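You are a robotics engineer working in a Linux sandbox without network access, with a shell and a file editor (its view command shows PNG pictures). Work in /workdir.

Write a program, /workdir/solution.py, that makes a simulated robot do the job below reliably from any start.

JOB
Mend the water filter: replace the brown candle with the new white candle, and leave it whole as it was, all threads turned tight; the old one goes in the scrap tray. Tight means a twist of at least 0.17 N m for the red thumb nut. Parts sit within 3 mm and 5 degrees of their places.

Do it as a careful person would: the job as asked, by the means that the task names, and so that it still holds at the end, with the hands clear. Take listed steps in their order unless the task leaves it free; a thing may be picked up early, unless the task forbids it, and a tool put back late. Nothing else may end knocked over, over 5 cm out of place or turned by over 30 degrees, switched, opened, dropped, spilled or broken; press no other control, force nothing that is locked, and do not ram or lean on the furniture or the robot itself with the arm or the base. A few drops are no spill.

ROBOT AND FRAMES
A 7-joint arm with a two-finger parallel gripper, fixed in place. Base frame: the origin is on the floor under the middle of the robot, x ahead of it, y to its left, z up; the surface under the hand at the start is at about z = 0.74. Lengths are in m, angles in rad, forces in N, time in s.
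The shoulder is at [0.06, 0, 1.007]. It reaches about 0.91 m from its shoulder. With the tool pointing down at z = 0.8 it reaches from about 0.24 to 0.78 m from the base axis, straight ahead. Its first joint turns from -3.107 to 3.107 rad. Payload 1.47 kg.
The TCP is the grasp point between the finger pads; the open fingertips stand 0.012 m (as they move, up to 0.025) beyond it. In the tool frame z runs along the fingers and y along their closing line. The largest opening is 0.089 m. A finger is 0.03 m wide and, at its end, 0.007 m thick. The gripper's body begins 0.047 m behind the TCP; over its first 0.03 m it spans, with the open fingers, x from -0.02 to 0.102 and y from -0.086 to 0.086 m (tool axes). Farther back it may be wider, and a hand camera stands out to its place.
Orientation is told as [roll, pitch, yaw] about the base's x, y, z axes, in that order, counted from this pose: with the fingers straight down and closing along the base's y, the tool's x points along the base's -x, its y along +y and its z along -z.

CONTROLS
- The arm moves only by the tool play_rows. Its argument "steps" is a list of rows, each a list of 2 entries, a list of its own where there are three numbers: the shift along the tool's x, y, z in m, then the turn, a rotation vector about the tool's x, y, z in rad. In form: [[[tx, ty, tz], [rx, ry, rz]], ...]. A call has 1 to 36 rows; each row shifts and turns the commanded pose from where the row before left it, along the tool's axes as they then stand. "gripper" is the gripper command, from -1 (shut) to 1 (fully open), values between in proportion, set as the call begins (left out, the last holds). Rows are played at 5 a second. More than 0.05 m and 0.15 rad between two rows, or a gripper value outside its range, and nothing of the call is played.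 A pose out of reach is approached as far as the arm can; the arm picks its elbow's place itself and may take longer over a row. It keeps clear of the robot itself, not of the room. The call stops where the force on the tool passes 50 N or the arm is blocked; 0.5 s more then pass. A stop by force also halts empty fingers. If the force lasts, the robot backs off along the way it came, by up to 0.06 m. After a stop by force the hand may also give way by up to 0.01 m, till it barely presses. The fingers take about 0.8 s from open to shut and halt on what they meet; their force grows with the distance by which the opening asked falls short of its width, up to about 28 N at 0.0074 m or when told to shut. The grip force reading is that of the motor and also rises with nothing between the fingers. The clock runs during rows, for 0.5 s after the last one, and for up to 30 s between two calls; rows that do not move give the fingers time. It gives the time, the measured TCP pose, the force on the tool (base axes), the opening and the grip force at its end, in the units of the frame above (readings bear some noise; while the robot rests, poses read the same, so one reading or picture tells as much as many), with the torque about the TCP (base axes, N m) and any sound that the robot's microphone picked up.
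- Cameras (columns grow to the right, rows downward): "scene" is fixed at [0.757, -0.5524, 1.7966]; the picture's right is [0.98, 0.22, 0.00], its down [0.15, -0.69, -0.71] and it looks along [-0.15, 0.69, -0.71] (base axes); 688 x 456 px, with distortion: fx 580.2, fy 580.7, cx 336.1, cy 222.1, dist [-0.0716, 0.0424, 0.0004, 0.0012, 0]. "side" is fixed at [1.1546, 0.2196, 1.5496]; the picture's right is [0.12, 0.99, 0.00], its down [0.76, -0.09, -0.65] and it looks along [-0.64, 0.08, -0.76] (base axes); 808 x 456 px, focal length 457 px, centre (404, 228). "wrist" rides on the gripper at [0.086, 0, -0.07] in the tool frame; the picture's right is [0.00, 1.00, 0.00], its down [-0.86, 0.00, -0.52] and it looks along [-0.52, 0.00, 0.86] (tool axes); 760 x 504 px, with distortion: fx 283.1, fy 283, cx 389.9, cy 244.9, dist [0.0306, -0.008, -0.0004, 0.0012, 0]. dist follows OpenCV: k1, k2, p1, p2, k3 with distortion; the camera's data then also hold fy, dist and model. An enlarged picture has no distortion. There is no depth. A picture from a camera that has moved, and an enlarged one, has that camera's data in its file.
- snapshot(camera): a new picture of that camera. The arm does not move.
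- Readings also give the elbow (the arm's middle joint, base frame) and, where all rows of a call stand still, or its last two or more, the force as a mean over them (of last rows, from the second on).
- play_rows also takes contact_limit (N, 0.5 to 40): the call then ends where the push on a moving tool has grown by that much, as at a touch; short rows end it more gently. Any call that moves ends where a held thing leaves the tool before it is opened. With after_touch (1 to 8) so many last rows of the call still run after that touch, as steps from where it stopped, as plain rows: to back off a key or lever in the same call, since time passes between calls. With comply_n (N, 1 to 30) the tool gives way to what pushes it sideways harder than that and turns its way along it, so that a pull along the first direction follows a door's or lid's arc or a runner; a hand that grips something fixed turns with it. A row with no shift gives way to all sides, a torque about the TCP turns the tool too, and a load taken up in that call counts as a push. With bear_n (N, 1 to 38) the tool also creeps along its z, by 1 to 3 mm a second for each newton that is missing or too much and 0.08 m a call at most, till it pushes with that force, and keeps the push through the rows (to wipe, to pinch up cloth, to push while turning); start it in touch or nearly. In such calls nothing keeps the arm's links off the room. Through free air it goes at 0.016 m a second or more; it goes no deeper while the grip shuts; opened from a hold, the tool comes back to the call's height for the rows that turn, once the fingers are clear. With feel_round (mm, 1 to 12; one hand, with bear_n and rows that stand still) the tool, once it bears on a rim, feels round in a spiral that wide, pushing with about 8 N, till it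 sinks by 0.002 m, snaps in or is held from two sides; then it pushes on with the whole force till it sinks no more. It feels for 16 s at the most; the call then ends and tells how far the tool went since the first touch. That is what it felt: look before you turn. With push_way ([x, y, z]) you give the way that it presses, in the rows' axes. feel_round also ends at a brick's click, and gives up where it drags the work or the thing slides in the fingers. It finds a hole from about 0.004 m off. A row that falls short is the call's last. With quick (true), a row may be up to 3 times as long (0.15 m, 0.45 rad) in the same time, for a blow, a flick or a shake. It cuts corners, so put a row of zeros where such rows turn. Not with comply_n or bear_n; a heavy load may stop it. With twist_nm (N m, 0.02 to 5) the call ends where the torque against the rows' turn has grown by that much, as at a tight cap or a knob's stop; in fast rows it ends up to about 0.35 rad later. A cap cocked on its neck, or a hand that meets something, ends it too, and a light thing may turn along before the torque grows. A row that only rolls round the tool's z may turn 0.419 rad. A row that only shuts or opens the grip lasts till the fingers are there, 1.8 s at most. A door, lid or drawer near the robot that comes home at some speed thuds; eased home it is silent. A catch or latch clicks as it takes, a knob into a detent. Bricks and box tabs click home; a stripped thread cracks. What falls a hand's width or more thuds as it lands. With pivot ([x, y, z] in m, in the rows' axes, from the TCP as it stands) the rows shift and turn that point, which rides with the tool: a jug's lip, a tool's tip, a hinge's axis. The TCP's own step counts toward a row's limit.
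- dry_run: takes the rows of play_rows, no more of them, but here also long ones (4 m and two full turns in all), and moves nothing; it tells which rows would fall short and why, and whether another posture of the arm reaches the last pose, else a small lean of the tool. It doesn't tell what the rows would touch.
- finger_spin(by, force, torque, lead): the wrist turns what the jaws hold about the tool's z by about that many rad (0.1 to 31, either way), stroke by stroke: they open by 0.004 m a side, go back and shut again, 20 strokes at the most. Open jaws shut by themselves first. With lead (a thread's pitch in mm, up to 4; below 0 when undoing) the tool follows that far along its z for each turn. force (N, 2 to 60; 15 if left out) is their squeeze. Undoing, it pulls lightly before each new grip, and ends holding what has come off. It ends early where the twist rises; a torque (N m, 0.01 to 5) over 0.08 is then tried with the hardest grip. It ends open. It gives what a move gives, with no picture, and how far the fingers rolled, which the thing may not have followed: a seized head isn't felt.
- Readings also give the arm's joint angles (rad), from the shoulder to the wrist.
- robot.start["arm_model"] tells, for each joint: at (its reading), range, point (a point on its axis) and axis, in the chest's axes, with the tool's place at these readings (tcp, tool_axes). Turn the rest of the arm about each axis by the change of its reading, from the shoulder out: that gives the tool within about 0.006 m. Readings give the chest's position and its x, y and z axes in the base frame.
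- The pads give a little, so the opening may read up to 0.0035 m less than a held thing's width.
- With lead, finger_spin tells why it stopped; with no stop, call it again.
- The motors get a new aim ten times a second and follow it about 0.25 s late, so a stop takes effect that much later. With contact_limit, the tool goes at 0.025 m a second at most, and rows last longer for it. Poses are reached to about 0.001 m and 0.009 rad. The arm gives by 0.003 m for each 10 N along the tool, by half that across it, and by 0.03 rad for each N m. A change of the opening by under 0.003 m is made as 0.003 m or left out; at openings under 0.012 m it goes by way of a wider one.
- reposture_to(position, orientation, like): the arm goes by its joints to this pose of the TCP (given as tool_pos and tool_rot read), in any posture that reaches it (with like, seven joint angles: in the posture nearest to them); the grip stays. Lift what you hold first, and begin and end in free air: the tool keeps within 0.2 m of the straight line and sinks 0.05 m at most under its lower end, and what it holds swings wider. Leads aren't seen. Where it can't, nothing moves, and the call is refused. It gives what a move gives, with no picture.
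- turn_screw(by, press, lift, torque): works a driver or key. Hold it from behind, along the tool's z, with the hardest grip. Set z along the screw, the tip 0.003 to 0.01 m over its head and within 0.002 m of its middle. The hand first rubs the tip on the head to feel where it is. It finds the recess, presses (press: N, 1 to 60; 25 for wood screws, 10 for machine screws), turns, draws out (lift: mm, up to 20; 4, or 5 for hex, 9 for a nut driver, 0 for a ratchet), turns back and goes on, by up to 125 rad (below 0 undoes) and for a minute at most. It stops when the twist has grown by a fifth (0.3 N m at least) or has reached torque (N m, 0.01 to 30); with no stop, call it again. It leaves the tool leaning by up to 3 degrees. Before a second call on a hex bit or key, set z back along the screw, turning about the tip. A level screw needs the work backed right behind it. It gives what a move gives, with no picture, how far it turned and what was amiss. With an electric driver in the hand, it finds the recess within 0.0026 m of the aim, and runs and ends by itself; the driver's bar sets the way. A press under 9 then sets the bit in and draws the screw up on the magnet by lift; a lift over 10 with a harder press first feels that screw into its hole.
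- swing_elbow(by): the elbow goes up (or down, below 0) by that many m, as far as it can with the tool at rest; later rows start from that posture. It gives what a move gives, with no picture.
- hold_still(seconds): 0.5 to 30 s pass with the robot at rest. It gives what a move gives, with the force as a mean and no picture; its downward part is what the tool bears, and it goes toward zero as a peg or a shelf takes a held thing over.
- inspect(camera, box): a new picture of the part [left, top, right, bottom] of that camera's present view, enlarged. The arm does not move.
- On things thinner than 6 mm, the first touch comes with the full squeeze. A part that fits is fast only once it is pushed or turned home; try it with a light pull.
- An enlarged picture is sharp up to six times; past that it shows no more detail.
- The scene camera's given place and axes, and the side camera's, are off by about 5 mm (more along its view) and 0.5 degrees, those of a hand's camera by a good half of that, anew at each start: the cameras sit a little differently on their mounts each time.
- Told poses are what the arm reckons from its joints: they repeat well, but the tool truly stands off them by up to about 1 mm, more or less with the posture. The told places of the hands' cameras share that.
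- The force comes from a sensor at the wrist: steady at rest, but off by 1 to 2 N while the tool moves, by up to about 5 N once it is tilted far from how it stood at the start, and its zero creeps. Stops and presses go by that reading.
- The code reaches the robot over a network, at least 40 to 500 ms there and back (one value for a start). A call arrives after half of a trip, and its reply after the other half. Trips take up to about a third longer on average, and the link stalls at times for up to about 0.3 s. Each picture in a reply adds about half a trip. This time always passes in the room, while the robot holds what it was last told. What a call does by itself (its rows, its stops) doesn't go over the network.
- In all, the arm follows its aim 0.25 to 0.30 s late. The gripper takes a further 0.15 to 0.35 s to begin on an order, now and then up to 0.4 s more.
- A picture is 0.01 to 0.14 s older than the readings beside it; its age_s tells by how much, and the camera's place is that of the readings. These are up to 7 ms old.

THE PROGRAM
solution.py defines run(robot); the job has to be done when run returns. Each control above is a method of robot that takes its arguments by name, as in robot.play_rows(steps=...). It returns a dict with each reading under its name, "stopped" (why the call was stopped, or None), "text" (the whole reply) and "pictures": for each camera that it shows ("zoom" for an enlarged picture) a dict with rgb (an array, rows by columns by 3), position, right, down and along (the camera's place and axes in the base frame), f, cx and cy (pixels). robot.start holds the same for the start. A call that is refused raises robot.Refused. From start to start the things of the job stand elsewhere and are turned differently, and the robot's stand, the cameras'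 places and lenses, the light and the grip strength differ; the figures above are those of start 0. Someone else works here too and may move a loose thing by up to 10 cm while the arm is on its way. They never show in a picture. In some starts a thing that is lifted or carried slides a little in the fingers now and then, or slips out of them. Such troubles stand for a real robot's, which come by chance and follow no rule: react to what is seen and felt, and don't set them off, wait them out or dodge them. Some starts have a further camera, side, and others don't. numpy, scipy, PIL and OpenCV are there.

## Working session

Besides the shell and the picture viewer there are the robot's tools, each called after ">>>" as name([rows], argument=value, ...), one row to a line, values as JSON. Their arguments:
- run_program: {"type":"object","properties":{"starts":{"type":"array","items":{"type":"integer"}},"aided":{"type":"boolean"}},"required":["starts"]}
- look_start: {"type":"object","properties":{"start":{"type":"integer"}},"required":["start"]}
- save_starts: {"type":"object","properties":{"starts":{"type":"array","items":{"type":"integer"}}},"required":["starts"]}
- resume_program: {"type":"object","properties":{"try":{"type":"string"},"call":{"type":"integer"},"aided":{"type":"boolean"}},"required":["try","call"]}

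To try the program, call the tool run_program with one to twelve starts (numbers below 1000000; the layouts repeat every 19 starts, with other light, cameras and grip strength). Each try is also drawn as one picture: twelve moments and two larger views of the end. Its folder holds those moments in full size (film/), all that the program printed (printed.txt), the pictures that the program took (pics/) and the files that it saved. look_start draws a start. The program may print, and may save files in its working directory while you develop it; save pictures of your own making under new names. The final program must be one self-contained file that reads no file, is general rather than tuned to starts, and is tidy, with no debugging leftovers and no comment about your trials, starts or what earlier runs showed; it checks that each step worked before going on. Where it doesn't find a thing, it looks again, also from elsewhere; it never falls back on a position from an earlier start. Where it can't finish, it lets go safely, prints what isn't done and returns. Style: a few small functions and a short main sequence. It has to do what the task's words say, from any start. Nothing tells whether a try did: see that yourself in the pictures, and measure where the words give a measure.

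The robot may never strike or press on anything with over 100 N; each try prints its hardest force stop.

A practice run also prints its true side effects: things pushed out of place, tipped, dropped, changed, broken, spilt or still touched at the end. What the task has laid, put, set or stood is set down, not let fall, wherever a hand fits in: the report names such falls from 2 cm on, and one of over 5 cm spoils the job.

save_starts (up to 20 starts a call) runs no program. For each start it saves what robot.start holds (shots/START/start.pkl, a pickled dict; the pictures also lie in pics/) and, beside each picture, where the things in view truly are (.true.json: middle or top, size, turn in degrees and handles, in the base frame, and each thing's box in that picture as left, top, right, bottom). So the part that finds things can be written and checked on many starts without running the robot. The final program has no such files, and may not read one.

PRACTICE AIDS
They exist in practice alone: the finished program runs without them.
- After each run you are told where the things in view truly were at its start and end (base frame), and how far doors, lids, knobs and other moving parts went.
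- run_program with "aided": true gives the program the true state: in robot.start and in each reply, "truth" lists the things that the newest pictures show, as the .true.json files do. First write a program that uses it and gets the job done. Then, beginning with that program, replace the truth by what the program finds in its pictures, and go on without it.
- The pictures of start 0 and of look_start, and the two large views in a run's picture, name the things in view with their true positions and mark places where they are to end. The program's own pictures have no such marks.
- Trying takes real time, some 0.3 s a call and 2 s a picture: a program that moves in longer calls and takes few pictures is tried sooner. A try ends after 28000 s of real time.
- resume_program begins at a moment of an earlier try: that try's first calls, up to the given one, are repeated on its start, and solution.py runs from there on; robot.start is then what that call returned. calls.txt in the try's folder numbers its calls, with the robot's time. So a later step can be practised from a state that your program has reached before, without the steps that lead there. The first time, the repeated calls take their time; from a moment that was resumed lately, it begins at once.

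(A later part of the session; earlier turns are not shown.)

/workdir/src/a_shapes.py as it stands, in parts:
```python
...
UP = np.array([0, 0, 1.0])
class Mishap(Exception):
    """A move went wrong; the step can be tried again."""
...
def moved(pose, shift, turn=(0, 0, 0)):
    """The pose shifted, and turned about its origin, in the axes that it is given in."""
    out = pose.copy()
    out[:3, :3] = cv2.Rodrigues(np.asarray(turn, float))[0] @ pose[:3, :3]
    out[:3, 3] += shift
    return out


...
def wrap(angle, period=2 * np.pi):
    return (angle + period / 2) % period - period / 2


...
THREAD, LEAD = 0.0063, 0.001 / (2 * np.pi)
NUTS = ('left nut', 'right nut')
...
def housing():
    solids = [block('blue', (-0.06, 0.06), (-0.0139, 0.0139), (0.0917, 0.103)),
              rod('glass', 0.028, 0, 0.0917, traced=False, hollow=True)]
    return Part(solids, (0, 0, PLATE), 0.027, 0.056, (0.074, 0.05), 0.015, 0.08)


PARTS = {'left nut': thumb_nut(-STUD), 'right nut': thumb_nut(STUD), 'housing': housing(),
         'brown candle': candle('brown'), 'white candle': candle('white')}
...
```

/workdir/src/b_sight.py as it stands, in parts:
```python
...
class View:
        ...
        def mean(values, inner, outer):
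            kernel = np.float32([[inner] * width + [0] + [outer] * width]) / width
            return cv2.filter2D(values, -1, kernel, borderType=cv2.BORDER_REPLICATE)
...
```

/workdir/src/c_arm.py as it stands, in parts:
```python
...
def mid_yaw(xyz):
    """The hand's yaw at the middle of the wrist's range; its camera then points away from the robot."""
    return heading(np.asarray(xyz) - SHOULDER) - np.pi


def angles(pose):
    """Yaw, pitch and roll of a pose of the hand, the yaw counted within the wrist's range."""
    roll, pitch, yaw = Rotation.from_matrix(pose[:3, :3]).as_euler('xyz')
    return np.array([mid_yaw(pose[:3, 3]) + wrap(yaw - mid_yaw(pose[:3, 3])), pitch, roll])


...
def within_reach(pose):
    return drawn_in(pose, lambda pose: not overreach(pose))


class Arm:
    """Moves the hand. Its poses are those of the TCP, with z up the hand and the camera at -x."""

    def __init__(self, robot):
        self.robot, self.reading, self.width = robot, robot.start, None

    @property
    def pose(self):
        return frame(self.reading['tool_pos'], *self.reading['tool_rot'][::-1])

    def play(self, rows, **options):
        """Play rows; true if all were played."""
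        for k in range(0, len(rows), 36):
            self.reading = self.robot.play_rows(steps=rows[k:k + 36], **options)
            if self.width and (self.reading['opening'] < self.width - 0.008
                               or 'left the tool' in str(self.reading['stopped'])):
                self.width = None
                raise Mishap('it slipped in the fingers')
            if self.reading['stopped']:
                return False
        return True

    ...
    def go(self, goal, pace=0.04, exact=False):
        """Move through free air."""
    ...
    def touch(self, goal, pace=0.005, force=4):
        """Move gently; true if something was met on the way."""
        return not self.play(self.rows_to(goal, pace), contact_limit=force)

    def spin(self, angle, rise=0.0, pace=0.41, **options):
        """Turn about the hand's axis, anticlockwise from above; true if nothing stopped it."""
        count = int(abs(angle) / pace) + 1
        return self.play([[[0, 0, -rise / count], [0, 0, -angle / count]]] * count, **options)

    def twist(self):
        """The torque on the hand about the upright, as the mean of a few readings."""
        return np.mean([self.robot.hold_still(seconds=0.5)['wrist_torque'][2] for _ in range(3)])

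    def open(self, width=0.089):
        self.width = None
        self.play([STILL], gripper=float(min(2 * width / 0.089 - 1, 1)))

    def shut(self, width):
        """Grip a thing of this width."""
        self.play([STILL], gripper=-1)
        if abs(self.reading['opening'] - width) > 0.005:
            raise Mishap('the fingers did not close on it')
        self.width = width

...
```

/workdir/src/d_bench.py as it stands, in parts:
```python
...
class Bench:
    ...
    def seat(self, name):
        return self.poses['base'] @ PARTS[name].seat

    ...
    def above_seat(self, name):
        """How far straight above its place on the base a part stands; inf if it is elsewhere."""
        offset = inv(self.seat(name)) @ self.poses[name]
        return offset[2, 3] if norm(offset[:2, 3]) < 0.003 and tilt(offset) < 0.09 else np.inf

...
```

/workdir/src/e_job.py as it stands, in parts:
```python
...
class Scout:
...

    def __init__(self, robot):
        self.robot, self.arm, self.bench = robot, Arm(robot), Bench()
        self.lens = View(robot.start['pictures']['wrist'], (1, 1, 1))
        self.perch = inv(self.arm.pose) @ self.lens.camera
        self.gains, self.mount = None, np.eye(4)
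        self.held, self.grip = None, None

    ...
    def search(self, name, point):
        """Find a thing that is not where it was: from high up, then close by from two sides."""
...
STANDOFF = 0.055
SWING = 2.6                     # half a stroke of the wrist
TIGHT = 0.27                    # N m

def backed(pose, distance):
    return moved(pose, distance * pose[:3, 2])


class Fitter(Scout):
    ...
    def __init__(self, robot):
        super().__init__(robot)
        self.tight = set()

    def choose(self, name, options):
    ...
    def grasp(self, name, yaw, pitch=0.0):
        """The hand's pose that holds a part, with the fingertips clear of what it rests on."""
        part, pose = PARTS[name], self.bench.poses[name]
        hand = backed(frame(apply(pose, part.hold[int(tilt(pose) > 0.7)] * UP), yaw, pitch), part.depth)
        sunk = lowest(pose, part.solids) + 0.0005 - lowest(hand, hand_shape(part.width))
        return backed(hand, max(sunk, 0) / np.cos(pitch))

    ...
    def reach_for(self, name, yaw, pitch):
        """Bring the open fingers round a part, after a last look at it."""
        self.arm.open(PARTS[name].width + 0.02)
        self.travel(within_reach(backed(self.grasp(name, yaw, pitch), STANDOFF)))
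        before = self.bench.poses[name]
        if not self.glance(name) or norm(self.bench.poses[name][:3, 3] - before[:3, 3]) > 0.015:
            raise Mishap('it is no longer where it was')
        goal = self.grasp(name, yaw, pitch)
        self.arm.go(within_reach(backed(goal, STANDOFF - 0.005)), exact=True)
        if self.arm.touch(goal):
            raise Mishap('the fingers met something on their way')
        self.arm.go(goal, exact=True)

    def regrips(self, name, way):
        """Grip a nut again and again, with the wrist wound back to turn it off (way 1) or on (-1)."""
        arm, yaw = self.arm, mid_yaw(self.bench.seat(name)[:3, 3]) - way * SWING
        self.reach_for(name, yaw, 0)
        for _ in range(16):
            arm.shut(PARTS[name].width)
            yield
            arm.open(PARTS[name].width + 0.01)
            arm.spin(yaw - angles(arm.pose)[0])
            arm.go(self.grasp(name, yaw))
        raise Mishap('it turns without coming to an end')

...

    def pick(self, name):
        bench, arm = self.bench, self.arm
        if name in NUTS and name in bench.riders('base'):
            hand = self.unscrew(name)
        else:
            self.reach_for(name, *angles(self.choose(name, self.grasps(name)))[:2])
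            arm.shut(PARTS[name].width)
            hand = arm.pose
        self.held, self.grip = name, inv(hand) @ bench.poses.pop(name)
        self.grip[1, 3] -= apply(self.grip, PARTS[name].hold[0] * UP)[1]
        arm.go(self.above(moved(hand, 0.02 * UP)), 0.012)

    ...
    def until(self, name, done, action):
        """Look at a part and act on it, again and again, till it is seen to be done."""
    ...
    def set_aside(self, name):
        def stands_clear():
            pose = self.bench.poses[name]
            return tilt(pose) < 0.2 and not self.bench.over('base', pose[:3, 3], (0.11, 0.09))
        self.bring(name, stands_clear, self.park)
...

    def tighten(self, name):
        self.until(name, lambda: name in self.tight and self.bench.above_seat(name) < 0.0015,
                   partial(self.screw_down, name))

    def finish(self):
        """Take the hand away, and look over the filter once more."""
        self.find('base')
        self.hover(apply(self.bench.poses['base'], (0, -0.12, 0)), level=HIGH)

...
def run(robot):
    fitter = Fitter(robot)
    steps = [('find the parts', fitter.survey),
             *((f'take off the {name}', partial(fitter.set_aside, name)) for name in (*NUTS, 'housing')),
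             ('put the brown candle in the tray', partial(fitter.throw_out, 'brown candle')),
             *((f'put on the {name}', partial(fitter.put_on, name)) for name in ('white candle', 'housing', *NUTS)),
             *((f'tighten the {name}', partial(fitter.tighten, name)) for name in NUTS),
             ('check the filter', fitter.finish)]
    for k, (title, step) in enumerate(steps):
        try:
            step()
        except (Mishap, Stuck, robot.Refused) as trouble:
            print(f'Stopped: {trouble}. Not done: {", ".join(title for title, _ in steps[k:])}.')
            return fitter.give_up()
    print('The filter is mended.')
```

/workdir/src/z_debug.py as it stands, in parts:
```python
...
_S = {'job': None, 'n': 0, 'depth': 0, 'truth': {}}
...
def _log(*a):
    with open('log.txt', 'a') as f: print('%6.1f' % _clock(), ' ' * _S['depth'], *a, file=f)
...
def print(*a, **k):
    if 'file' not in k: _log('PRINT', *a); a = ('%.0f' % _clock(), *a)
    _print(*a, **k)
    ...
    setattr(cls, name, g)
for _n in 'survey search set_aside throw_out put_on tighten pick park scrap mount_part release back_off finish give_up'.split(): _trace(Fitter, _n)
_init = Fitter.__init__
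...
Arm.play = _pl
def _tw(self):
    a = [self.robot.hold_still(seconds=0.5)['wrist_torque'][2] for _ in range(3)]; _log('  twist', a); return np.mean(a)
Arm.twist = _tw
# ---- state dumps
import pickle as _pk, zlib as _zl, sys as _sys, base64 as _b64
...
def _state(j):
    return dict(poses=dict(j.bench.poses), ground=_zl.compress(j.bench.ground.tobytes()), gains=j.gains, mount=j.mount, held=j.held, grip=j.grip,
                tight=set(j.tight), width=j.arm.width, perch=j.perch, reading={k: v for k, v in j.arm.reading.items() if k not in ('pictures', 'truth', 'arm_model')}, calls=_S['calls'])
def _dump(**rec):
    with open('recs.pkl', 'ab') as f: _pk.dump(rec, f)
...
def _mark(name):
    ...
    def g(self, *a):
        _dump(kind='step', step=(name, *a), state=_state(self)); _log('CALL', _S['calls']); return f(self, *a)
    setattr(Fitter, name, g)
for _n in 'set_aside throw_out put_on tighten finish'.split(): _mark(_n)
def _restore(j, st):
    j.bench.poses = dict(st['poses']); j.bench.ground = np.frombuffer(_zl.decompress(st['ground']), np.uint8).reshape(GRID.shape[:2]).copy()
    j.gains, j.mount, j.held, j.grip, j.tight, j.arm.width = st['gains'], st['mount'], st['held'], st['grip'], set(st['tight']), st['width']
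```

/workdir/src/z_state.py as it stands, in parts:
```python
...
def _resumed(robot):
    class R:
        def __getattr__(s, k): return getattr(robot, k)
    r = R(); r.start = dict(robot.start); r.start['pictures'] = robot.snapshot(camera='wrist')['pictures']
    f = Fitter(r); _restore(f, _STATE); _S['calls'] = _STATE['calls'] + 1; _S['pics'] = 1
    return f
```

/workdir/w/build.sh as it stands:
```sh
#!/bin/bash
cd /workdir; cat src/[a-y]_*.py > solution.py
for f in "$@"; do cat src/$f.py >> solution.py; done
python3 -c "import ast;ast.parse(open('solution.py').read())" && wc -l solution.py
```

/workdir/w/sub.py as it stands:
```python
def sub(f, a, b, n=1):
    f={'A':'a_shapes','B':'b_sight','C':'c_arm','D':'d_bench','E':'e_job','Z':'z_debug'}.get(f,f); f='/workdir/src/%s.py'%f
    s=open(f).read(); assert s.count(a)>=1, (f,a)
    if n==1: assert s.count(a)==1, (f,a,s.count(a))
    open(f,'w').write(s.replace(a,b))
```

```bash
cd /workdir && grep ANG runs/013_start16/log.txt | cut -c1-220; grep -n "^ *[0-9.]* *\. " runs/013_start16/log.txt | head -20 | cut -c1-200; cat runs/012_start16/log.txt | grep -v twist | cut -c1-170 | head -170
```

```text
 550.8  ANG start [-46.0] [(237, 0.886), (114, 0.886)] [(0.821, 0)]
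 632.9  ANG left nut [-46.0] [(310, 0.881), (114, 0.886)] [(0.821, 0)]
 721.8  ANG right nut [-46.0] [(309, 0.881), (183, 0.881)] [(0.821, 0)]
 742.0  ANG left nut [0.01, -0.01, -0.04, 0.0] [-46.0] [(275, 0.881), (183, 0.881)] [(0.821, 0)]
 754.9  ANG right nut [0.0, 0.01, -0.02, -0.02] [-46.0] [(275, 0.881), (149, 0.881)] [(0.821, 0)]
 768.2  ANG left nut [0.02, 0.02, 0.01, 0.02] [-46.0] [(241, 0.88), (149, 0.881)] [(0.822, 0)]
 780.9  ANG right nut [0.01, 0.01, 0.0, 0.03] [-46.0] [(241, 0.88), (115, 0.88)] [(0.821, 0)]
 794.1  ANG left nut [0.06, 0.11, 0.15, 0.21] [-46.0] [(209, 0.88), (115, 0.88)] [(0.821, 0)]
 807.1  ANG right nut [0.17, 0.17, 0.13, 0.26] [-46.0] [(209, 0.88), (95, 0.88)] [(0.821, 0)]
 820.1  ANG left nut [0.21, 0.22, 0.32, 0.32] [-46.0] [(201, 0.88), (95, 0.88)] [(0.821, 0)]
 834.6  ANG right nut [0.24, 0.33, 0.19, 0.21] [-47.0] [(202, 0.88), (82, 0.88)] [(0.821, 0)]
 847.7  ANG left nut [0.27, 0.19, 0.16, 0.34] [-47.0] [(201, 0.88), (82, 0.88)] [(0.821, 0)]
 860.1  ANG right nut [0.18, 0.2, 0.25, 0.24] [-47.0] [(201, 0.88), (81, 0.88)] [(0.821, 0)]
 873.2  ANG left nut [0.28, 0.22, 0.15, 0.35] [-47.0] [(200, 0.88), (81, 0.88)] [(0.821, 0)]
 886.0  ANG right nut [0.18, 0.19, 0.33, 0.23] [-47.0] [(200, 0.88), (81, 0.88)] [(0.821, 0)]
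 898.8  ANG left nut [0.32, 0.22, 0.14, 0.39] [-47.0] [(200, 0.88), (81, 0.88)] [(0.821, 0)]
 911.7  ANG right nut [0.2, 0.08, 0.36, 0.23] [-47.0] [(200, 0.88), (80, 0.88)] [(0.821, 0)]
 922.0  ANG left nut brisk -0.05 [-47.0] [(200, 0.88), (80, 0.88)] [(0.821, 0)]
 932.2  ANG right nut brisk -0.39 [-47.0] [(200, 0.88), (80, 0.88)] [(0.821, 0)]
 942.4  ANG left nut brisk -0.04 [-47.0] [(200, 0.88), (80, 0.88)] [(0.821, 0)]
 952.3  ANG right nut brisk -0.05 [-47.0] [(200, 0.88), (80, 0.88)] [(0.821, 0)]
 974.0  ANG left nut finger_spin 0.017 the twist at the wrist rose to the torque asked for [-47.0] [(200, 0.88), (80, 0.88)] [(0.821, 0)]
 999.1  ANG right nut finger_spin 0.367 the twist at the wrist rose to the torque asked for [-47.0] [(199, 0.88), (79, 0.88)] [(0.821, 0)]
1013.8  ANG left nut undo [-0.37, -0.23, -0.25, -0.2, -0.13] [-47.0] [(202, 0.88), (79, 0.88)] [(0.821, 0)]
1027.7  ANG left nut undo [-0.26, -0.39, -0.21, -0.18, -0.23] [-47.0] [(223, 0.88), (79, 0.88)] [(0.821, 0)]
1040.9  ANG left nut undo [-0.17, -0.13, -0.04, -0.08, -0.06] [-47.0] [(252, 0.881), (79, 0.88)] [(0.821, 0)]
1055.4  ANG right nut undo [-0.14, -0.21, -0.2, -0.14, -0.1] [-47.0] [(252, 0.88), (99, 0.88)] [(0.821, 0)]
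1068.8  ANG right nut undo [-0.06, -0.05, -0.06, -0.06, -0.05] [-47.0] [(252, 0.88), (128, 0.88)] [(0.821, 0)]
1082.8  ANG right nut undo [-0.02, 0.0, -0.04, -0.02, -0.02] [-47.0] [(252, 0.88), (156, 0.881)] [(0.821, 0)]
4: 569.0  . 13 [0.5513, 0.3244, 0.9056] j7 2.536 F [1.5, -1.7, 0.3] T 0.0 o 0.0237 27.4 
5: 579.2  . 13 [0.5518, 0.3247, 0.9044] j7 2.539 F [-1.4, -4.9, 1.3] T 0.01 o 0.0237 27.9 
6: 590.0  . 13 [0.5517, 0.3249, 0.9042] j7 2.545 F [0.1, -3.9, 0.4] T 0.02 o 0.0231 27.1 
7: 600.2  . 13 [0.5523, 0.3261, 0.903] j7 2.546 F [0.0, -2.0, 0.6] T 0.02 o 0.0231 28.1 
8: 610.4  . 13 [0.5517, 0.325, 0.9024] j7 2.548 F [-0.4, -2.3, 0.8] T 0.02 o 0.0231 28.1 
9: 620.6  . 13 [0.5523, 0.3258, 0.9023] j7 2.536 F [-0.5, -2.5, 2.5] T 0.02 o 0.0231 27.5 
10: 630.6  . 13 [0.5521, 0.3255, 0.9009] j7 2.545 F [-0.1, -3.1, 0.8] T 0.01 o 0.0237 27.7 
14: 657.3  . 13 [0.6155, 0.2591, 0.906] j7 2.477 F [0.1, -1.9, 2.7] T 0.02 o 0.0231 27.9 
15: 667.6  . 13 [0.6156, 0.2591, 0.9055] j7 2.475 F [-0.4, -2.5, 2.3] T 0.0 o 0.0231 28.0 
16: 677.9  . 13 [0.6156, 0.2589, 0.9035] j7 2.484 F [-0.6, -1.7, 2.3] T -0.04 o 0.0231 27.3 
17: 688.1  . 13 [0.6152, 0.2586, 0.9032] j7 2.491 F [-1.6, -3.1, 2.1] T 0.0 o 0.0237 28.4 
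18: 698.8  . 13 [0.6152, 0.2583, 0.9015] j7 2.492 F [-0.2, -2.6, 0.5] T 0.01 o 0.0237 28.6 
19: 708.7  . 13 [0.615, 0.2581, 0.9008] j7 2.484 F [-1.0, -3.6, 0.5] T 0.0 o 0.0237 28.0 
20: 719.3  . 13 [0.6152, 0.2585, 0.9005] j7 2.498 F [-0.9, -2.6, 0.6] T -0.02 o 0.0237 27.8 
36: 920.8  . 11 0.3 [0.5517, 0.3262, 0.9003] j7 -1.627 F [0.2, 0.4, 0.1] T -0.11 o 0.0237 27.4 stopped in row 2: the torque grew by the amount as
38: 931.0  . 11 0.3 [0.615, 0.2599, 0.9001] j7 -1.332 F [0.8, 1.5, -0.1] T -0.16 o 0.0231 27.9 stopped in row 3: the torque grew by the amount as
40: 941.0  . 11 0.3 [0.5516, 0.3263, 0.9009] j7 -1.642 F [1.4, 0.2, 0.0] T -0.1 o 0.0237 28.5 stopped in row 2: the torque grew by the amount as
42: 951.1  . 11 0.3 [0.6147, 0.2596, 0.9005] j7 -1.658 F [0.5, -1.0, 0.9] T -0.14 o 0.024 27.8 stopped in row 2: the torque grew by the amount as
   0.0  survey 
   0.0   best blue+brass+16 66 2.7s 0.57 (0.5740 0.2913 0.7400 y-0.80 t0.00) d001
   4.5   best blue+brass+16 69 3.5s 0.81 (0.5852 0.2926 0.7400 y-0.81 t0.00) d002
  21.5   fit blue+brass+16 0.95 (0.5839 0.2929 0.7400 y-0.80 t0.00) d [-1.3  0.4 -0. ] d003 mount [-1.3 -1.2 -0.8]
  21.5      true base [-1.2 -1.  -0. ] tilt 0 0
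  36.6   best black 3 0.1s 0.73 (0.7106 0.1929 0.7400 y2.54 t0.00) d004
  36.6   best black 6 0.1s 0.23 (0.7130 0.2022 0.7400 y1.31 t0.00) d005
  36.6      true tray [-2.4  1.9 -0.5] tilt 0 0
  43.6   fit black 0.72 (0.7128 0.1909 0.7400 y2.53 t0.00) d [ 2.2 -2.   0. ] d006
  43.6      true tray [-0.2 -0.1 -0.5] tilt 0 0
  43.6   best blue+white 15 0.3s 0.63 (0.4984 0.3983 0.7400 y-0.05 t0.00) d007
  43.6   best blue+white 21 0.4s 0.63 (0.5015 0.3945 0.7400 y0.02 t0.00) d008
  43.6      true white candle [-2.6  2.3  0. ] tilt 0 0
  47.1   fit blue+white 0.84 (0.5001 0.3966 0.7400 y-0.04 t0.00) d [ 1.7 -1.7  0. ] d009
  47.1      true white candle [-0.9  0.6  0. ] tilt 0 0
  47.1  CALL 21
  47.1  set_aside left nut 
  49.0   fit blue+brass+16 0.94 (0.5838 0.2933 0.7400 y-0.81 t0.00) d [-0.1  0.3  0. ] d010
  49.0      true base [-1.4 -0.6 -0. ] tilt 0 0
  49.0   fit red+brass 0.93 (0.5519 0.3264 0.8739 y-0.81 t0.00) d [-0.  -0.   0.9] d011
  49.0      true left nut [-1.1  0.4  1.5] tilt 0 0
  49.0   pick left nut 
  59.4    fit red+brass 0.93 (0.5522 0.3262 0.8728 y-0.81 t0.00) d [ 0.4 -0.2 -1.1] d012
  59.4       true left nut [-0.8  0.2  0.4] tilt 0 0
  73.9    . 13 [0.5521, 0.3258, 0.9004] j7 -2.519 F [4.0, 1.6, 0.1] T -0.02 o 0.0237 27.9 
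  84.5    . 13 [0.5525, 0.3257, 0.9025] j7 -2.517 F [3.0, -1.6, 0.2] T -0.02 o 0.0237 27.6 
  94.9    . 13 [0.553, 0.326, 0.9029] j7 -2.527 F [3.5, -1.7, -0.7] T -0.02 o 0.0237 28.6 
 104.9    . 13 [0.5521, 0.326, 0.9032] j7 -2.525 F [3.3, -1.2, -0.1] T -0.01 o 0.024 27.8 
 115.0    . 13 [0.5525, 0.3262, 0.9039] j7 -2.517 F [3.8, 0.2, 0.0] T -0.01 o 0.024 27.8 
 125.3    . 13 [0.5523, 0.326, 0.9043] j7 -2.51 F [3.2, -1.2, 0.3] T -0.02 o 0.024 28.3 
 135.4    . 13 [0.5526, 0.3261, 0.9048] j7 -2.515 F [4.9, 1.0, -0.2] T -0.03 o 0.024 27.9 
 145.6    . 13 [0.5517, 0.3263, 0.9064] j7 -2.519 F [0.4, -0.2, 0.2] T -0.01 o 0.024 27.7 
 148.9   park (0.0002 0.0000 -0.0271 y-0.85 t0.00)
 151.2    best red+brass 9 0.3s 0.85 (0.0016 0.0006 -0.0271 y-0.85 t0.00) d013
 151.2       true left nut [ 1.4 -1.5 -1.2] tilt 0 0
 164.8    . 6 3 [0.4593, 0.2589, 0.7664] j7 -2.704 F [-0.2, -0.2, 0.5] T 0.0 o 0.024 27.8 stopped in row 6: the force on the tool changed by
 164.8    release (0.0016 0.0006 -0.0271 y-0.85 t0.00)
 171.4   fit red+brass 0.86 (0.4587 0.2601 0.7393 y-0.53 t0.00) d [-2.1  0.2  0. ] d014
 171.4      true left nut [-0.3  0.1 -0.1] tilt 0 0
 171.4  CALL 87
 171.4  set_aside right nut 
 174.3   fit blue+brass+13 0.91 (0.5838 0.2935 0.7400 y-0.80 t0.00) d [0.1 0.2 0. ] d015
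 174.3      true base [-1.3 -0.4 -0. ] tilt 0 0
 174.3   fit red+brass 0.93 (0.6159 0.2606 0.8731 y-0.80 t0.00) d [0.1 0.1 0.1] d016
 174.3      true right nut [-0.1  0.6  0.7] tilt 0 0
 174.3   pick right nut 
 183.1    fit red+brass 0.93 (0.6160 0.2604 0.8719 y-0.80 t0.00) d [ 0.  -0.2 -1.2] d017
 183.1       true right nut [-0.   0.4 -0.5] tilt 0 0
 197.4    . 13 [0.6162, 0.2597, 0.9001] j7 -2.461 F [3.9, 0.6, -1.0] T -0.01 o 0.0231 27.4 
 208.0    . 13 [0.6178, 0.2596, 0.9007] j7 -2.466 F [2.3, -2.4, -2.2] T -0.03 o 0.0231 27.6 
 218.6    . 13 [0.6172, 0.2597, 0.9009] j7 -2.468 F [2.0, -2.6, -0.8] T -0.01 o 0.0231 27.9 
 229.1    . 13 [0.6166, 0.2599, 0.9025] j7 -2.459 F [3.3, -2.2, -0.6] T -0.01 o 0.0231 27.9 
 239.2    . 13 [0.6161, 0.2598, 0.9033] j7 -2.456 F [1.0, -2.4, -0.2] T -0.03 o 0.0237 28.7 
 249.2    . 13 [0.6164, 0.2596, 0.9036] j7 -2.454 F [-1.0, -0.2, 0.3] T 0.01 o 0.0237 27.9 
 259.3    . 13 [0.6174, 0.2598, 0.9045] j7 -2.463 F [3.8, -1.8, -1.1] T -0.03 o 0.0237 27.9 
 269.7    . 13 [0.616, 0.2599, 0.9059] j7 -2.468 F [1.9, -2.4, 0.2] T -0.01 o 0.0237 28.2 
 280.1    . 13 [0.6162, 0.2601, 0.9068] j7 -2.464 F [3.6, -1.5, 0.4] T -0.02 o 0.024 27.7 
 283.4   park (-0.0006 0.0000 -0.0275 y-0.71 t0.01)
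 286.7    best red+brass 9 0.3s 0.85 (0.0003 -0.0001 -0.0287 y-0.72 t0.01) d018
 286.7       true right nut [ 0.5 -0.5 -0.4] tilt 0 0
 298.8    . 7 3 [0.42, 0.3209, 0.7673] j7 -1.407 F [-0.3, 0.2, 0.8] T 0.0 o 0.024 27.9 stopped in row 7: the force on the tool changed by
 298.8    release (0.0003 -0.0001 -0.0287 y-0.72 t0.01)
 302.9   fit red+brass 0.86 (0.4194 0.3218 0.7386 y-1.52 t0.00) d [-0.8  1.4  0. ] d019
 302.9      true right nut [-0.6  0.8 -0.8] tilt 0 0
 302.9  CALL 158
 302.9  set_aside housing 
 305.0   fit blue+brass+10 0.84 (0.5837 0.2931 0.7400 y-0.80 t0.00) d [-0.1 -0.4  0. ] d020
 305.0      true base [-1.5 -0.9 -0. ] tilt 0 0
 305.0   fit blue+glass 0.82 (0.5837 0.2931 0.7700 y-0.80 t0.00) d [0.1 0.  0. ] d021
 305.0      true housing [-0.3  0.1  0.5] tilt 0 0
 305.0   pick housing 
 309.5    fit blue+glass 0.83 (0.5839 0.2931 0.7700 y-0.80 t0.00) d [ 0.1 -0.  -0. ] d022
 309.5       true housing [-0.1  0.1  0.5] tilt 0 0
 323.8   park (-0.0004 -0.0001 -0.0892 y-0.00 t0.01)
 326.2    best blue+glass 9 0.2s 0.82 (-0.0003 0.0001 -0.0892 y0.00 t0.01) d023
 326.2       true housing [-0.2 -0.6 -0.2] tilt 0 0
 338.1    . 7 3 [0.5796, 0.0801, 0.8293] j7 -2.082 F [0.3, 0.1, 0.6] T -0.01 o 0.0561 27.8 stopped in row 7: the force on the tool changed by
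 338.1    release (-0.0003 0.0001 -0.0892 y0.00 t0.01)
 343.3   fit blue+glass 0.86 (0.5793 0.0801 0.7400 y-0.80 t0.00) d [-0.7 -0.1  0. ] d024
 343.3      true housing [-0.7  0.1  0.5] tilt 0 0
 343.3  CALL 188
 343.3  throw_out brown candle 
 345.7   fit blue+brass+8 0.84 (0.5833 0.2936 0.7400 y-0.81 t0.00) d [-0.3  0.5  0. ] d025
 345.7      true base [-1.8 -0.3 -0. ] tilt 0 0
 345.7   fit blue+brown 0.72 (0.5836 0.2936 0.7707 y-0.81 t0.00) d [0.2 0.  0.8] d026
 345.7      true brown candle [-0.4  0.6  0.7] tilt 0 0
 345.7   pick brown candle 
 350.5    fit blue+brown 0.70 (0.5836 0.2935 0.7703 y-0.81 t0.00) d [ 0.1 -0.1 -0.4] d027
 350.5       true brown candle [-0.4  0.5  0.3] tilt 0 0
 364.3   scrap (-0.0001 0.0000 -0.0757 y0.00 t0.00)
 367.5    fit black 0.72 (0.7127 0.1910 0.7400 y2.53 t0.00) d [-0.1  0.1  0. ] d028
 367.5       true tray [-0.3  0.  -0.5] tilt 0 0
 367.5    best blue+brown 9 0.3s 0.72 (-0.0001 -0.0002 -0.0774 y0.01 t0.02) d029
 367.5       true brown candle [ 0.5 -0.6 -0.5] tilt 1 1
 379.8    . 7 3 [0.7109, 0.1919, 0.8204] j7 -2.398 F [-0.6, 0.5, 0.7] T -0.01 o 0.0357 27.8 stopped in row 7: the force on the tool changed by
 379.8    release (-0.0001 -0.0002 -0.0774 y0.01 t0.02)
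 385.7   fit blue+brown 0.89 (0.7126 0.1909 0.7429 y-0.25 t0.00) d [ 0.2 -0.3  0. ] d030
 385.7      true brown candle [-0.4 -0.1 -1.1] tilt 0 0
 385.7  CALL 219
 385.7  put_on white candle 
 388.4   fit blue+white 0.89 (0.4999 0.3968 0.7400 y-0.08 t0.00) d [-0.2  0.2  0. ] d031
 388.4      true white candle [-1.1  0.8  0. ] tilt 0 0
 388.4   pick white candle 
 394.1    fit blue+white 0.81 (0.5003 0.3967 0.7400 y-0.04 t0.00) d [ 0.4 -0.2  0. ] d032
 394.1       true white candle [-0.7  0.7  0. ] tilt 0 0
 408.4   mount_part (-0.0002 0.0000 -0.0745 y0.78 t0.00)
 411.5    fit blue+brass+6 0.87 (0.5832 0.2942 0.7400 y-0.81 t0.00) d [-0.2  0.6  0. ] d033
 411.5       true base [-2.   0.3 -0. ] tilt 0 0
 411.5    best blue+white 9 0.3s 0.76 (-0.0001 -0.0002 -0.0744 y0.78 t0.01) d034
 411.5       true white candle [-0.9  0.5  0. ] tilt 0 0
 422.3    . 17 5 [0.5843, 0.2933, 0.8447] j7 -1.66 F [0.1, -0.8, 1.0] T -0.01 o 0.0351 27.8 stopped in row 17: the force on the tool changed b
 422.3    release (-0.0001 -0.0002 -0.0744 y0.78 t0.01)
 427.0   fit blue+brass+8 0.84 (0.5833 0.2935 0.7400 y-0.81 t0.00) d [ 0.1 -0.6  0. ] d035
 427.0      true base [-1.9 -0.3 -0. ] tilt 0 0
 427.0   fit blue+white 0.62 (0.5833 0.2938 0.7706 y-0.81 t0.00) d [0.1 0.3 0.6] d036
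 427.0      true white candle [-0.7 -0.2  0.6] tilt 0 0
 427.0  CALL 248
 427.0  put_on housing 
 429.5   fit blue+glass 0.86 (0.5792 0.0803 0.7400 y-0.80 t0.00) d [-0.   0.2  0. ] d037
 429.5      true housing [-0.8  0.3  0.5] tilt 0 0
 429.5   pick housing 
 434.8    fit blue+glass 0.86 (0.5795 0.0800 0.7400 y-0.80 t0.00) d [ 0.3 -0.3  0. ] d038
 434.8       true housing [-0.5 -0.   0.5] tilt 0 0
 449.9   mount_part (-0.0012 -0.0003 -0.0890 y0.00 t0.01)
 453.4    fit blue+brass+8 0.88 (0.5833 0.2937 0.7400 y-0.81 t0.00) d [0.1 0.2 0. ] d039
 453.4       true base [-1.8 -0.2 -0. ] tilt 0 0
 453.4    best blue+glass 9 0.1s 0.86 (-0.0012 -0.0005 -0.0893 y0.00 t0.01) d040
 453.4       true housing [ 0.  -0.9 -0.7] tilt 1 1
 464.6    . 19 5 [0.5848, 0.2929, 0.8591] j7 -1.651 F [-0.5, -0.3, 0.7] T 0.01 o 0.0561 27.9 stopped in row 19: the force on the tool changed b
 464.6    release (-0.0012 -0.0005 -0.0893 y0.00 t0.01)
 470.6   fit blue+brass+10 0.85 (0.5835 0.2937 0.7400 y-0.81 t0.00) d [0.2 0.  0. ] d041
 470.6      true base [-1.6 -0.1 -0. ] tilt 0 0
 470.6   fit blue+glass 0.82 (0.5836 0.2937 0.7700 y-0.81 t0.00) d [ 0.1 -0.   0.1] d042
 470.6      true housing [-0.4 -0.3  0.5] tilt 0 0
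 470.6  CALL 278
 470.6  put_on left nut 
 472.7   fit red+brass 0.87 (0.4585 0.2598 0.7393 y-0.50 t0.00) d [-0.3 -0.3  0. ] d043
 472.7      true left nut [-0.5 -0.2 -0.1] tilt 0 0
 472.7   pick left nut 
 479.5    fit red+brass 0.92 (0.4596 0.2593 0.7393 y-0.56 t0.00) d [ 1.2 -0.6  0. ] d044
 479.5       true left nut [ 0.6 -0.7 -0.1] tilt 0 0
 494.5   mount_part (-0.0007 -0.0000 -0.0274 y0.25 t0.00)
 496.4    fit blue+brass+10 0.82 (0.5835 0.2935 0.7400 y-0.81 t0.00) d [-0.  -0.2  0. ] d045
 496.4       true base [-1.6 -0.3 -0. ] tilt 0 0
 496.4    best red+brass 9 0.3s 0.84 (-0.0011 -0.0004 -0.0270 y0.26 t0.01) d046
 496.4       true left nut [-0.1 -0.4 -0.3] tilt 1 1
 502.2    . 10 5 [0.5528, 0.3261, 0.9055] j7 -1.581 F [0.2, 0.2, 0.7] T -0.03 o 0.024 28.3 stopped in row 10: the force on the tool changed b
 502.2    release (-0.0011 -0.0004 -0.0270 y0.26 t0.01)
 506.1   fit blue+brass+13 0.92 (0.5835 0.2933 0.7400 y-0.80 t0.00) d [-0.  -0.2  0. ] d047
 506.1      true base [-1.6 -0.6 -0. ] tilt 0 0
 506.1   fit red+brass 0.92 (0.5515 0.3264 0.8796 y-0.80 t0.00) d [-0.1 -0.   0.3] d048
 506.1      true left nut [-0.5  0.4  1.2] tilt 0 0
 506.1  CALL 304
 506.1  put_on right nut 
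 508.4   fit red+brass 0.86 (0.4192 0.3216 0.7386 y-1.50 t0.00) d [-0.2 -0.3  0. ] d049
 508.4      true right nut [-0.8  0.6 -0.8] tilt 0 0
 508.4   pick right nut 
 514.8    fit red+brass 0.93 (0.4200 0.3210 0.7386 y-1.50 t0.00) d [ 0.8 -0.6  0. ] d050
 514.8       true right nut [-0.   0.  -0.8] tilt 0 0
 529.9   mount_part (0.0006 -0.0000 -0.0273 y-0.69 t0.00)
 532.0    fit blue+brass+13 0.91 (0.5834 0.2933 0.7400 y-0.80 t0.00) d [-0.1  0.   0. ] d051
 532.0       true base [-1.8 -0.6 -0. ] tilt 0 0
 532.0    best red+brass 9 0.3s 0.85 (0.0017 -0.0008 -0.0267 y-0.69 t0.00) d052
 532.0       true right nut [ 0.2 -0.9 -1.2] tilt 0 0
 537.4    . 10 5 [0.6153, 0.261, 0.9124] j7 -1.744 F [0.3, 0.2, 0.5] T 0.01 o 0.0237 27.7 stopped in row 8: the force on the tool changed by
 546.1      TEXT the tool went since the first touch: [-0.001, -0.0008, -0.0003]
 546.1    . 30 8 4 [0.6146, 0.2591, 0.9045] j7 -1.745 F [4.7, 2.2, -0.6] T -0.02 o 0.0237 28.2 stopped in row 30: it sank and bears again, or is 
 546.1    release (0.0017 -0.0008 -0.0267 y-0.69 t0.00)
 550.4   fit blue+brass+16 0.94 (0.5832 0.2934 0.7400 y-0.81 t0.00) d [-0.1  0.1  0. ] d053
 550.4      true base [-0.9 -0.4 -0. ] tilt 0 0
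```

```bash
cd /workdir && python3 - <<'E'
import re,glob,numpy as np
for d in sorted(glob.glob('runs/012_*')):
    L=open(d+'/log.txt').read().split('\n')
    try: i=next(k for k,l in enumerate(L) if 'tighten left' in l)
    except StopIteration: print(d,'none'); continue
    T=[];G=[];stops=[];cur=None;seq=''
    for l in L[i:]:
        if 'tighten' in l: seq+=' | '
        m=re.search(r'\. (\d+) (0\.1 )?\[.*T (\S+) o (\S+) (\S+) ?(.*)',l)
        if m:
            if m[1]=='1': T.append(float(m[3])); G.append(float(m[5]))
            elif m[2]: seq+= ('S%s'%re.search(r'row (\d+)',m[6])[1] if m[6].strip() else '.')
    T=np.array(T); h=T[T>0.1]
    print(d,seq,'n',len(T),'grip %.1f'%np.median(G),'pct',np.percentile(h,[10,25,50,75,90]).round(2) if len(h) else '')
E
```

```text
runs/012_start10  | .......S7S2 | .....S4 n 475 grip 27.9 pct [0.15 0.19 0.25 0.31 0.35]
runs/012_start11  | .......S7 | ......S7 n 132 grip 27.9 pct [0.13 0.17 0.22 0.29 0.34]
runs/012_start12  | .......S7S1 | .....S3S2S2 n 798 grip 27.9 pct [0.13 0.17 0.22 0.28 0.31]
runs/012_start13  | .......S6 | .....S10 n 384 grip 27.9 pct [0.13 0.17 0.23 0.29 0.34]
runs/012_start15  | .......S7 | .....S12 n 254 grip 27.9 pct [0.13 0.18 0.24 0.32 0.38]
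runs/012_start16  | .......S6 | ......S3 n 187 grip 27.9 pct [0.12 0.16 0.22 0.29 0.33]
runs/012_start17 none
runs/012_start4  | .......S6 | .....S13 n 230 grip 27.9 pct [0.13 0.18 0.24 0.32 0.37]
runs/012_start5  | .......S7 | .....S13 n 177 grip 27.9 pct [0.13 0.16 0.22 0.3  0.34]
runs/012_start7 none
runs/012_start8 none
runs/012_start9  | .......S8 | .....S13 n 260 grip 27.9 pct [0.14 0.17 0.23 0.3  0.35]
```

```bash
cd /workdir && cp -r src src_bak1 && cat > /tmp/e1.py <<'E'
exec(open('/workdir/w/sub.py').read())
sub('C','''    def twist(self):
        """The torque on the hand about the upright, as the mean of a few readings."""
        return np.mean([self.robot.hold_still(seconds=0.5)['wrist_torque'][2] for _ in range(3)])

''','')
sub('C','''    def play(self, rows, **options):''','''    @property
    def twist(self):
        return self.reading['wrist_torque'][2]

    def play(self, rows, **options):''')
sub('Z','''def _tw(self):
    a = [self.robot.hold_still(seconds=0.5)['wrist_torque'][2] for _ in range(3)]; _log('  twist', a); return np.mean(a)
Arm.twist = _tw
''','')
sub('E','''TIGHT = 0.27                    # N m''','''TIGHT = 0.2                     # N m''')
sub('E','''        self.tight = set()
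''','''        self.turned = []
''')
s=open('/workdir/src/e_job.py').read()
a=s.index('    def regrips('); b=s.index('    def pick(')
s=s[:a]+'''    def let_go(self, name):
        self.arm.open(PARTS[name].width + 0.02)
        self.arm.go(within_reach(backed(self.arm.pose, STANDOFF)), 0.02)

    def regrips(self, name, way):
        """Grip a nut again and again, with the wrist wound back to turn it off (way 1) or on (-1).

        Each time it gives what the wrist's torque read with the fingers open.
        """
        arm, yaw = self.arm, mid_yaw(self.bench.seat(name)[:3, 3]) - way * SWING
        self.reach_for(name, yaw, 0)
        for _ in range(16):
            zero = arm.twist
            arm.shut(PARTS[name].width)
            yield zero
            arm.open(PARTS[name].width + 0.01)
            arm.spin(yaw - angles(arm.pose)[0])
            arm.go(self.grasp(name, yaw))
        raise Mishap('it turns without coming to an end')

    def stroke(self, name, way, **limit):
        """Turn the gripped nut through the wrist's range, following its thread; true if it ran freely."""
        height = self.bench.above_seat(name)
        rise = np.clip(height + way * 2 * SWING * LEAD, 0, THREAD) - height
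        self.bench.poses[name] = moved(self.bench.seat(name), (height + rise) * UP)
        return self.arm.spin(way * 2 * SWING, rise, **limit)

    def unscrew(self, name):
        """Turn a nut till a light pull lifts it off its stud; gives the hand's pose before that pull."""
        for _ in self.regrips(name, 1):
            self.stroke(name, 1)
            if self.bench.above_seat(name) > THREAD - 0.0002:
                hand = self.arm.pose
                if not self.arm.touch(moved(hand, 0.012 * UP), 0.002, 5):
                    return hand
                self.arm.go(hand)

    def run_down(self, name):
        """Turn a nut on till it bears, and ease it again, so that it does not tip the housing."""
        for _ in self.regrips(name, -1):
            if not self.stroke(name, -1, twist_nm=0.1):
                self.arm.spin(min(0.6, 2.9 - wrap(angles(self.arm.pose)[0] - mid_yaw(self.arm.pose[:3, 3]))))
                return self.let_go(name)

    def twist_home(self, name):
        """Turn a nut on in small steps till it has borne the twist that makes it tight four times."""
        firm = 0
        for zero in self.regrips(name, -1):
            for _ in range(int(2 * SWING / 0.15)):
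                self.arm.play([[[0, 0, 0], [0, 0, 0.15]]])
                firm += self.arm.twist - zero > TIGHT
                if firm == 4:
                    return self.let_go(name)

'''+s[b:]
s=s.replace('''        self.arm.open(PARTS[name].width + 0.02)
        self.arm.go(within_reach(backed(self.arm.pose, STANDOFF)), 0.02)

    def set_down(''','''        self.let_go(name)

    def set_down(''')
a=s.index('    def tighten('); b=s.index('    def finish(')
s=s[:a]+'''    def screw(self, name, how):
        """Turn a nut on in the given way, and see that it is down on the housing then."""
        turned = []
        self.until(name, lambda: turned and self.bench.above_seat(name) < 0.0018, lambda: turned.append(how(name)))

'''+s[b:]
s=s.replace('''    def __init__(self, robot):
        super().__init__(robot)
        self.turned = []

''','')
s=s.replace('''             *((f'tighten the {name}', partial(fitter.tighten, name)) for name in NUTS),
''','''             *((f'run down the {name}', partial(fitter.screw, name, fitter.run_down)) for name in NUTS),
             *((f'tighten the {name}', partial(fitter.screw, name, fitter.twist_home)) for name in NUTS * 2),
''')
s=s.replace("pose[:3, 3], (0.11, 0.09))","pose[:3, 3], (0.09, 0.07))")
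open('/workdir/src/e_job.py','w').write(s)
sub('Z',"put_on tighten pick park","put_on screw run_down twist_home pick park")
sub('Z',"'set_aside throw_out put_on tighten finish'","'set_aside throw_out put_on screw finish'")
sub('Z',"_dump(kind='step', step=(name, *a),","_dump(kind='step', step=(name, *[getattr(x, '__name__', x) for x in a]),")
sub('Z',"tight=set(j.tight), ","")
sub('Z',"j.gains, j.mount, j.held, j.grip, j.tight, j.arm.width = st['gains'], st['mount'], st['held'], st['grip'], set(st['tight']), st['width']","j.gains, j.mount, j.held, j.grip, j.arm.width = st['gains'], st['mount'], st['held'], st['grip'], st['width']")
E
python3 /tmp/e1.py; grep -n "CALL" runs/012_start16/log.txt; cat src/z_state.py | cut -c1-150
cat > src/z_exp3.py <<'E'

def _ang(f, tag):
    f.robot.snapshot(camera='scene')
    T = _S['truth']; b = [t for t in T if t['name'] == 'filter base']; N = sorted([t for t in T if 'thumb nut' in t['name']], key=lambda t: -t['centre'][1])
    h = [t for t in T if t['name'] == 'filter housing']
    _log('ANG', tag, [t['yaw'] for t in b], [(round((n['yaw'] - b[0]['yaw']) % 360) if b else n['yaw'], n['centre'][2]) for n in N], [(t['centre'][2], t['tilt']) for t in h])
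def run(robot):
    f = _resumed(robot); _ang(f, 'start')
    for name in NUTS: f.screw(name, f.run_down); _ang(f, name)
    for name in NUTS * 3: f.screw(name, f.twist_home); _ang(f, name)
    f.finish()
E
w/build.sh z_debug z_state z_exp3; head -3 runs/013_start16/calls.txt; grep -n "^33[0-9]" runs/012_start16/calls.txt | cut -c1-100
```

```text
16:  47.1  CALL 21
40: 171.4  CALL 87
65: 302.9  CALL 158
81: 343.3  CALL 188
99: 385.7  CALL 219
117: 427.0  CALL 248
135: 470.6  CALL 278
153: 506.1  CALL 304
173: 550.4  CALL 331
392:1092.3  CALL 800
588:1571.5  CALL 1218

_STATE = _pk.loads(_b64.b64decode('gASV+hMAAAAAAAB9lCiMBXBvc2VzlH2UKIwEYmFzZZSMFm51bXB5Ll9jb3JlLm11bHRpYXJyYXmUjAxfcmVjb25zdHJ1Y3SUk5SMBW51bXB5lIwHbmR
def _resumed(robot):
    class R:
        def __getattr__(s, k): return getattr(robot, k)
    r = R(); r.start = dict(robot.start); r.start['pictures'] = robot.snapshot(camera='wrist')['pictures']
    f = Fitter(r); _restore(f, _STATE); _S['calls'] = _STATE['calls'] + 1; _S['pics'] = 1
    return f
1235 solution.py
1 4.5 s reposture_to
2 4.6 s snapshot
3 10.6 s play_rows
330:330 550.5 s inspect
331:331 550.8 s inspect
332:332 551.1 s inspect
333:333 551.6 s inspect
334:334 552.8 s hold_still
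335:335 553.9 s hold_still
336:336 555.0 s hold_still
337:337 555.9 s play_rows
338:338 558.1 s play_rows
339:339 558.2 s inspect
```

>>> resume_program(try="012_start16", call=331, aided=true)

```text
start 16: the program ran to its end; ended at 901 s after 271 calls; force stops 0; side effects: none; picture: runs/014_start16/film.png
truly, at the start (base frame, m): filter base middle [0.579, 0.288, 0.814], turned -46.0 degrees; white candle middle [0.501, 0.396, 0.78], turned -18.0 degrees; filter housing middle [0.584, 0.293, 0.821], turned -46.0 degrees; red thumb nut middle [0.553, 0.326, 0.88], turned -46.0 degrees; red thumb nut middle [0.616, 0.26, 0.88], turned -46.0 degrees; brown candle middle [0.584, 0.293, 0.81], turned -46.0 degrees; scrap tray top [0.713, 0.191, 0.744], turned 145.0 degrees; water filter leaflet middle [0.55, 0.553, 0.883], turned -45.0 degrees; milk powder sachet middle [0.513, 0.173, 0.748], turned -58.0 degrees; scrap tray middle [0.713, 0.191, 0.751], turned 145.0 degrees; can of kidney beans middle [0.832, 0.423, 0.908], turned 65.0 degrees
truly, at the end (base frame, m): filter base middle [0.578, 0.287, 0.814], turned -46.0 degrees; white candle middle [0.583, 0.293, 0.81], turned -18.0 degrees; filter housing middle [0.583, 0.293, 0.821], turned -47.0 degrees; red thumb nut middle [0.552, 0.326, 0.88], turned 142.0 degrees; red thumb nut middle [0.615, 0.259, 0.88], turned 29.0 degrees; brown candle middle [0.713, 0.191, 0.784], turned -17.0 degrees; scrap tray top [0.713, 0.191, 0.744], turned 145.0 degrees; milk powder sachet middle [0.513, 0.173, 0.748], turned -58.0 degrees; scrap tray middle [0.713, 0.191, 0.751], turned 145.0 degrees; water filter leaflet middle [0.55, 0.553, 0.883], turned -45.0 degrees; can of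 kidney beans middle [0.832, 0.423, 0.908], turned 65.0 degrees
truly, parts that move: locking tab turns from 0 (shut) to 90 (open) degrees: -0 at the start, -0 to -0 on the way, -0 at the end; locking tongue turns from 0 (shut) to 60 (open) degrees: -6 at the start, -6 to -6 on the way, -6 at the end; cardboard box lid turns from 0 (shut) to 180 (open) degrees: 179.5 at the start, 179.5 to 179.5 on the way, 179.5 at the end
```

```bash
cd /workdir; grep -v "true \|fit " runs/014_start16/log.txt | cut -c1-170 | awk '{ if ($3=="1") printf "%s ", $(NF-3); else print }'
```

```text
 550.8  ANG start [-46.0] [(237, 0.886), (114, 0.886)] [(0.821, 0)]
 550.8  CALL 333
 550.8  screw left nut 
 550.8   run_down left nut 
 569.9    . 13 0.1 [0.5516, 0.3245, 0.9046] j7 2.534 F [0.1, -1.8, 0.5] T -0.01 o 0.0237 27.4 
 581.1    . 13 0.1 [0.5517, 0.3251, 0.9045] j7 2.541 F [0.0, -2.1, 0.6] T -0.01 o 0.0231 28.2 
 591.9    . 13 0.1 [0.5516, 0.3249, 0.9038] j7 2.543 F [1.7, -2.2, 1.5] T 0.01 o 0.0231 28.0 
 602.1    . 13 0.1 [0.5517, 0.3254, 0.9021] j7 2.538 F [0.5, -2.5, 0.5] T 0.02 o 0.0231 28.2 
 612.5    . 13 0.1 [0.5518, 0.3254, 0.9016] j7 2.534 F [-0.1, -2.5, 0.8] T 0.02 o 0.0231 28.1 
 622.8    . 13 0.1 [0.5516, 0.3247, 0.9012] j7 2.541 F [0.3, -3.3, 0.6] T 0.01 o 0.0237 28.5 
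 633.2    . 13 0.1 [0.5517, 0.325, 0.9009] j7 2.539 F [-1.5, -3.4, 2.3] T 0.0 o 0.0237 27.5 
 642.1    . 13 0.1 [0.5521, 0.3263, 0.8999] j7 -0.644 F [-0.4, -1.1, 1.2] T -0.11 o 0.0231 27.4 stopped in row 7: the torque grew by the amount as
 643.2    . 2 [0.5519, 0.3263, 0.9] j7 -1.211 F [-0.2, 0.1, 0.3] T 0.02 o 0.0231 27.6 
 647.4  ANG left nut [-46.0] [(232, 0.88), (114, 0.886)] [(0.822, 0)]
 647.4  CALL 389
 647.4  screw right nut 
 647.4   run_down right nut 
 666.2    . 13 0.1 [0.6154, 0.259, 0.9054] j7 2.494 F [-0.1, -3.4, 1.7] T 0.02 o 0.0231 27.7 
 677.1    . 13 0.1 [0.6155, 0.259, 0.905] j7 2.498 F [-0.5, -2.6, 1.9] T 0.01 o 0.0231 28.2 
 688.0    . 13 0.1 [0.6153, 0.2585, 0.9033] j7 2.499 F [-1.0, -1.9, 0.4] T 0.01 o 0.0231 27.6 
 698.6    . 13 0.1 [0.6156, 0.259, 0.9028] j7 2.501 F [-0.8, -2.0, 2.5] T 0.03 o 0.0237 28.0 
 708.9    . 13 0.1 [0.6154, 0.2588, 0.9016] j7 2.498 F [-1.0, -2.2, 0.7] T -0.01 o 0.0237 27.4 
 719.3    . 13 0.1 [0.6152, 0.2588, 0.9017] j7 2.505 F [0.7, -2.0, 0.7] T -0.03 o 0.0237 28.0 
 729.8    . 13 0.1 [0.6149, 0.258, 0.9] j7 2.501 F [0.0, -2.6, 0.3] T 0.02 o 0.0237 28.4 
 738.3    . 13 0.1 [0.6158, 0.2599, 0.9] j7 -1.194 F [0.5, -0.2, 0.2] T -0.03 o 0.024 28.3 stopped in row 5: the torque grew by the amount as
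 739.3    . 2 [0.6154, 0.2598, 0.9001] j7 -1.758 F [-0.7, 0.2, 0.7] T 0.0 o 0.024 28.0 
 743.6  ANG right nut [-46.0] [(232, 0.88), (147, 0.881)] [(0.822, 0)]
 743.6  CALL 445
 743.6  screw left nut 
 743.6   twist_home left nut 
0.08 0.14 0.19 0.12 0.28 0.3 0.29 0.23  769.5  ANG left nut [-46.0] [(190, 0.88), (147, 0.881)] [(0.822, 0)]
 769.5  CALL 472
 769.5  screw right nut 
 769.5   twist_home right nut 
0.09 0.12 0.15 0.21 0.26 0.27 0.36  795.4  ANG right nut [-46.0] [(190, 0.88), (89, 0.88)] [(0.821, 0)]
 795.4  CALL 498
 795.4  screw left nut 
 795.4   twist_home left nut 
0.15 0.11 0.25 0.23 0.23 0.1 0.35  820.8  ANG left nut [-46.0] [(189, 0.88), (89, 0.88)] [(0.821, 0)]
 820.8  CALL 524
 820.8  screw right nut 
 820.8   twist_home right nut 
0.43 0.28 0.2 0.01 0.34  845.6  ANG right nut [-46.0] [(189, 0.88), (76, 0.88)] [(0.821, 0)]
 845.6  CALL 548
 845.6  screw left nut 
 845.6   twist_home left nut 
0.21 0.17 0.22 0.27 0.14 0.05 0.37  872.6  ANG left nut [-46.0] [(188, 0.88), (76, 0.88)] [(0.821, 0)]
 872.6  CALL 575
 872.6  screw right nut 
 872.6   twist_home right nut 
0.24 0.3 0.25 0.15 0.38  896.2  ANG right nut [-46.0] [(188, 0.88), (75, 0.88)] [(0.821, 0)]
 896.2  CALL 599
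 896.2  finish 
```

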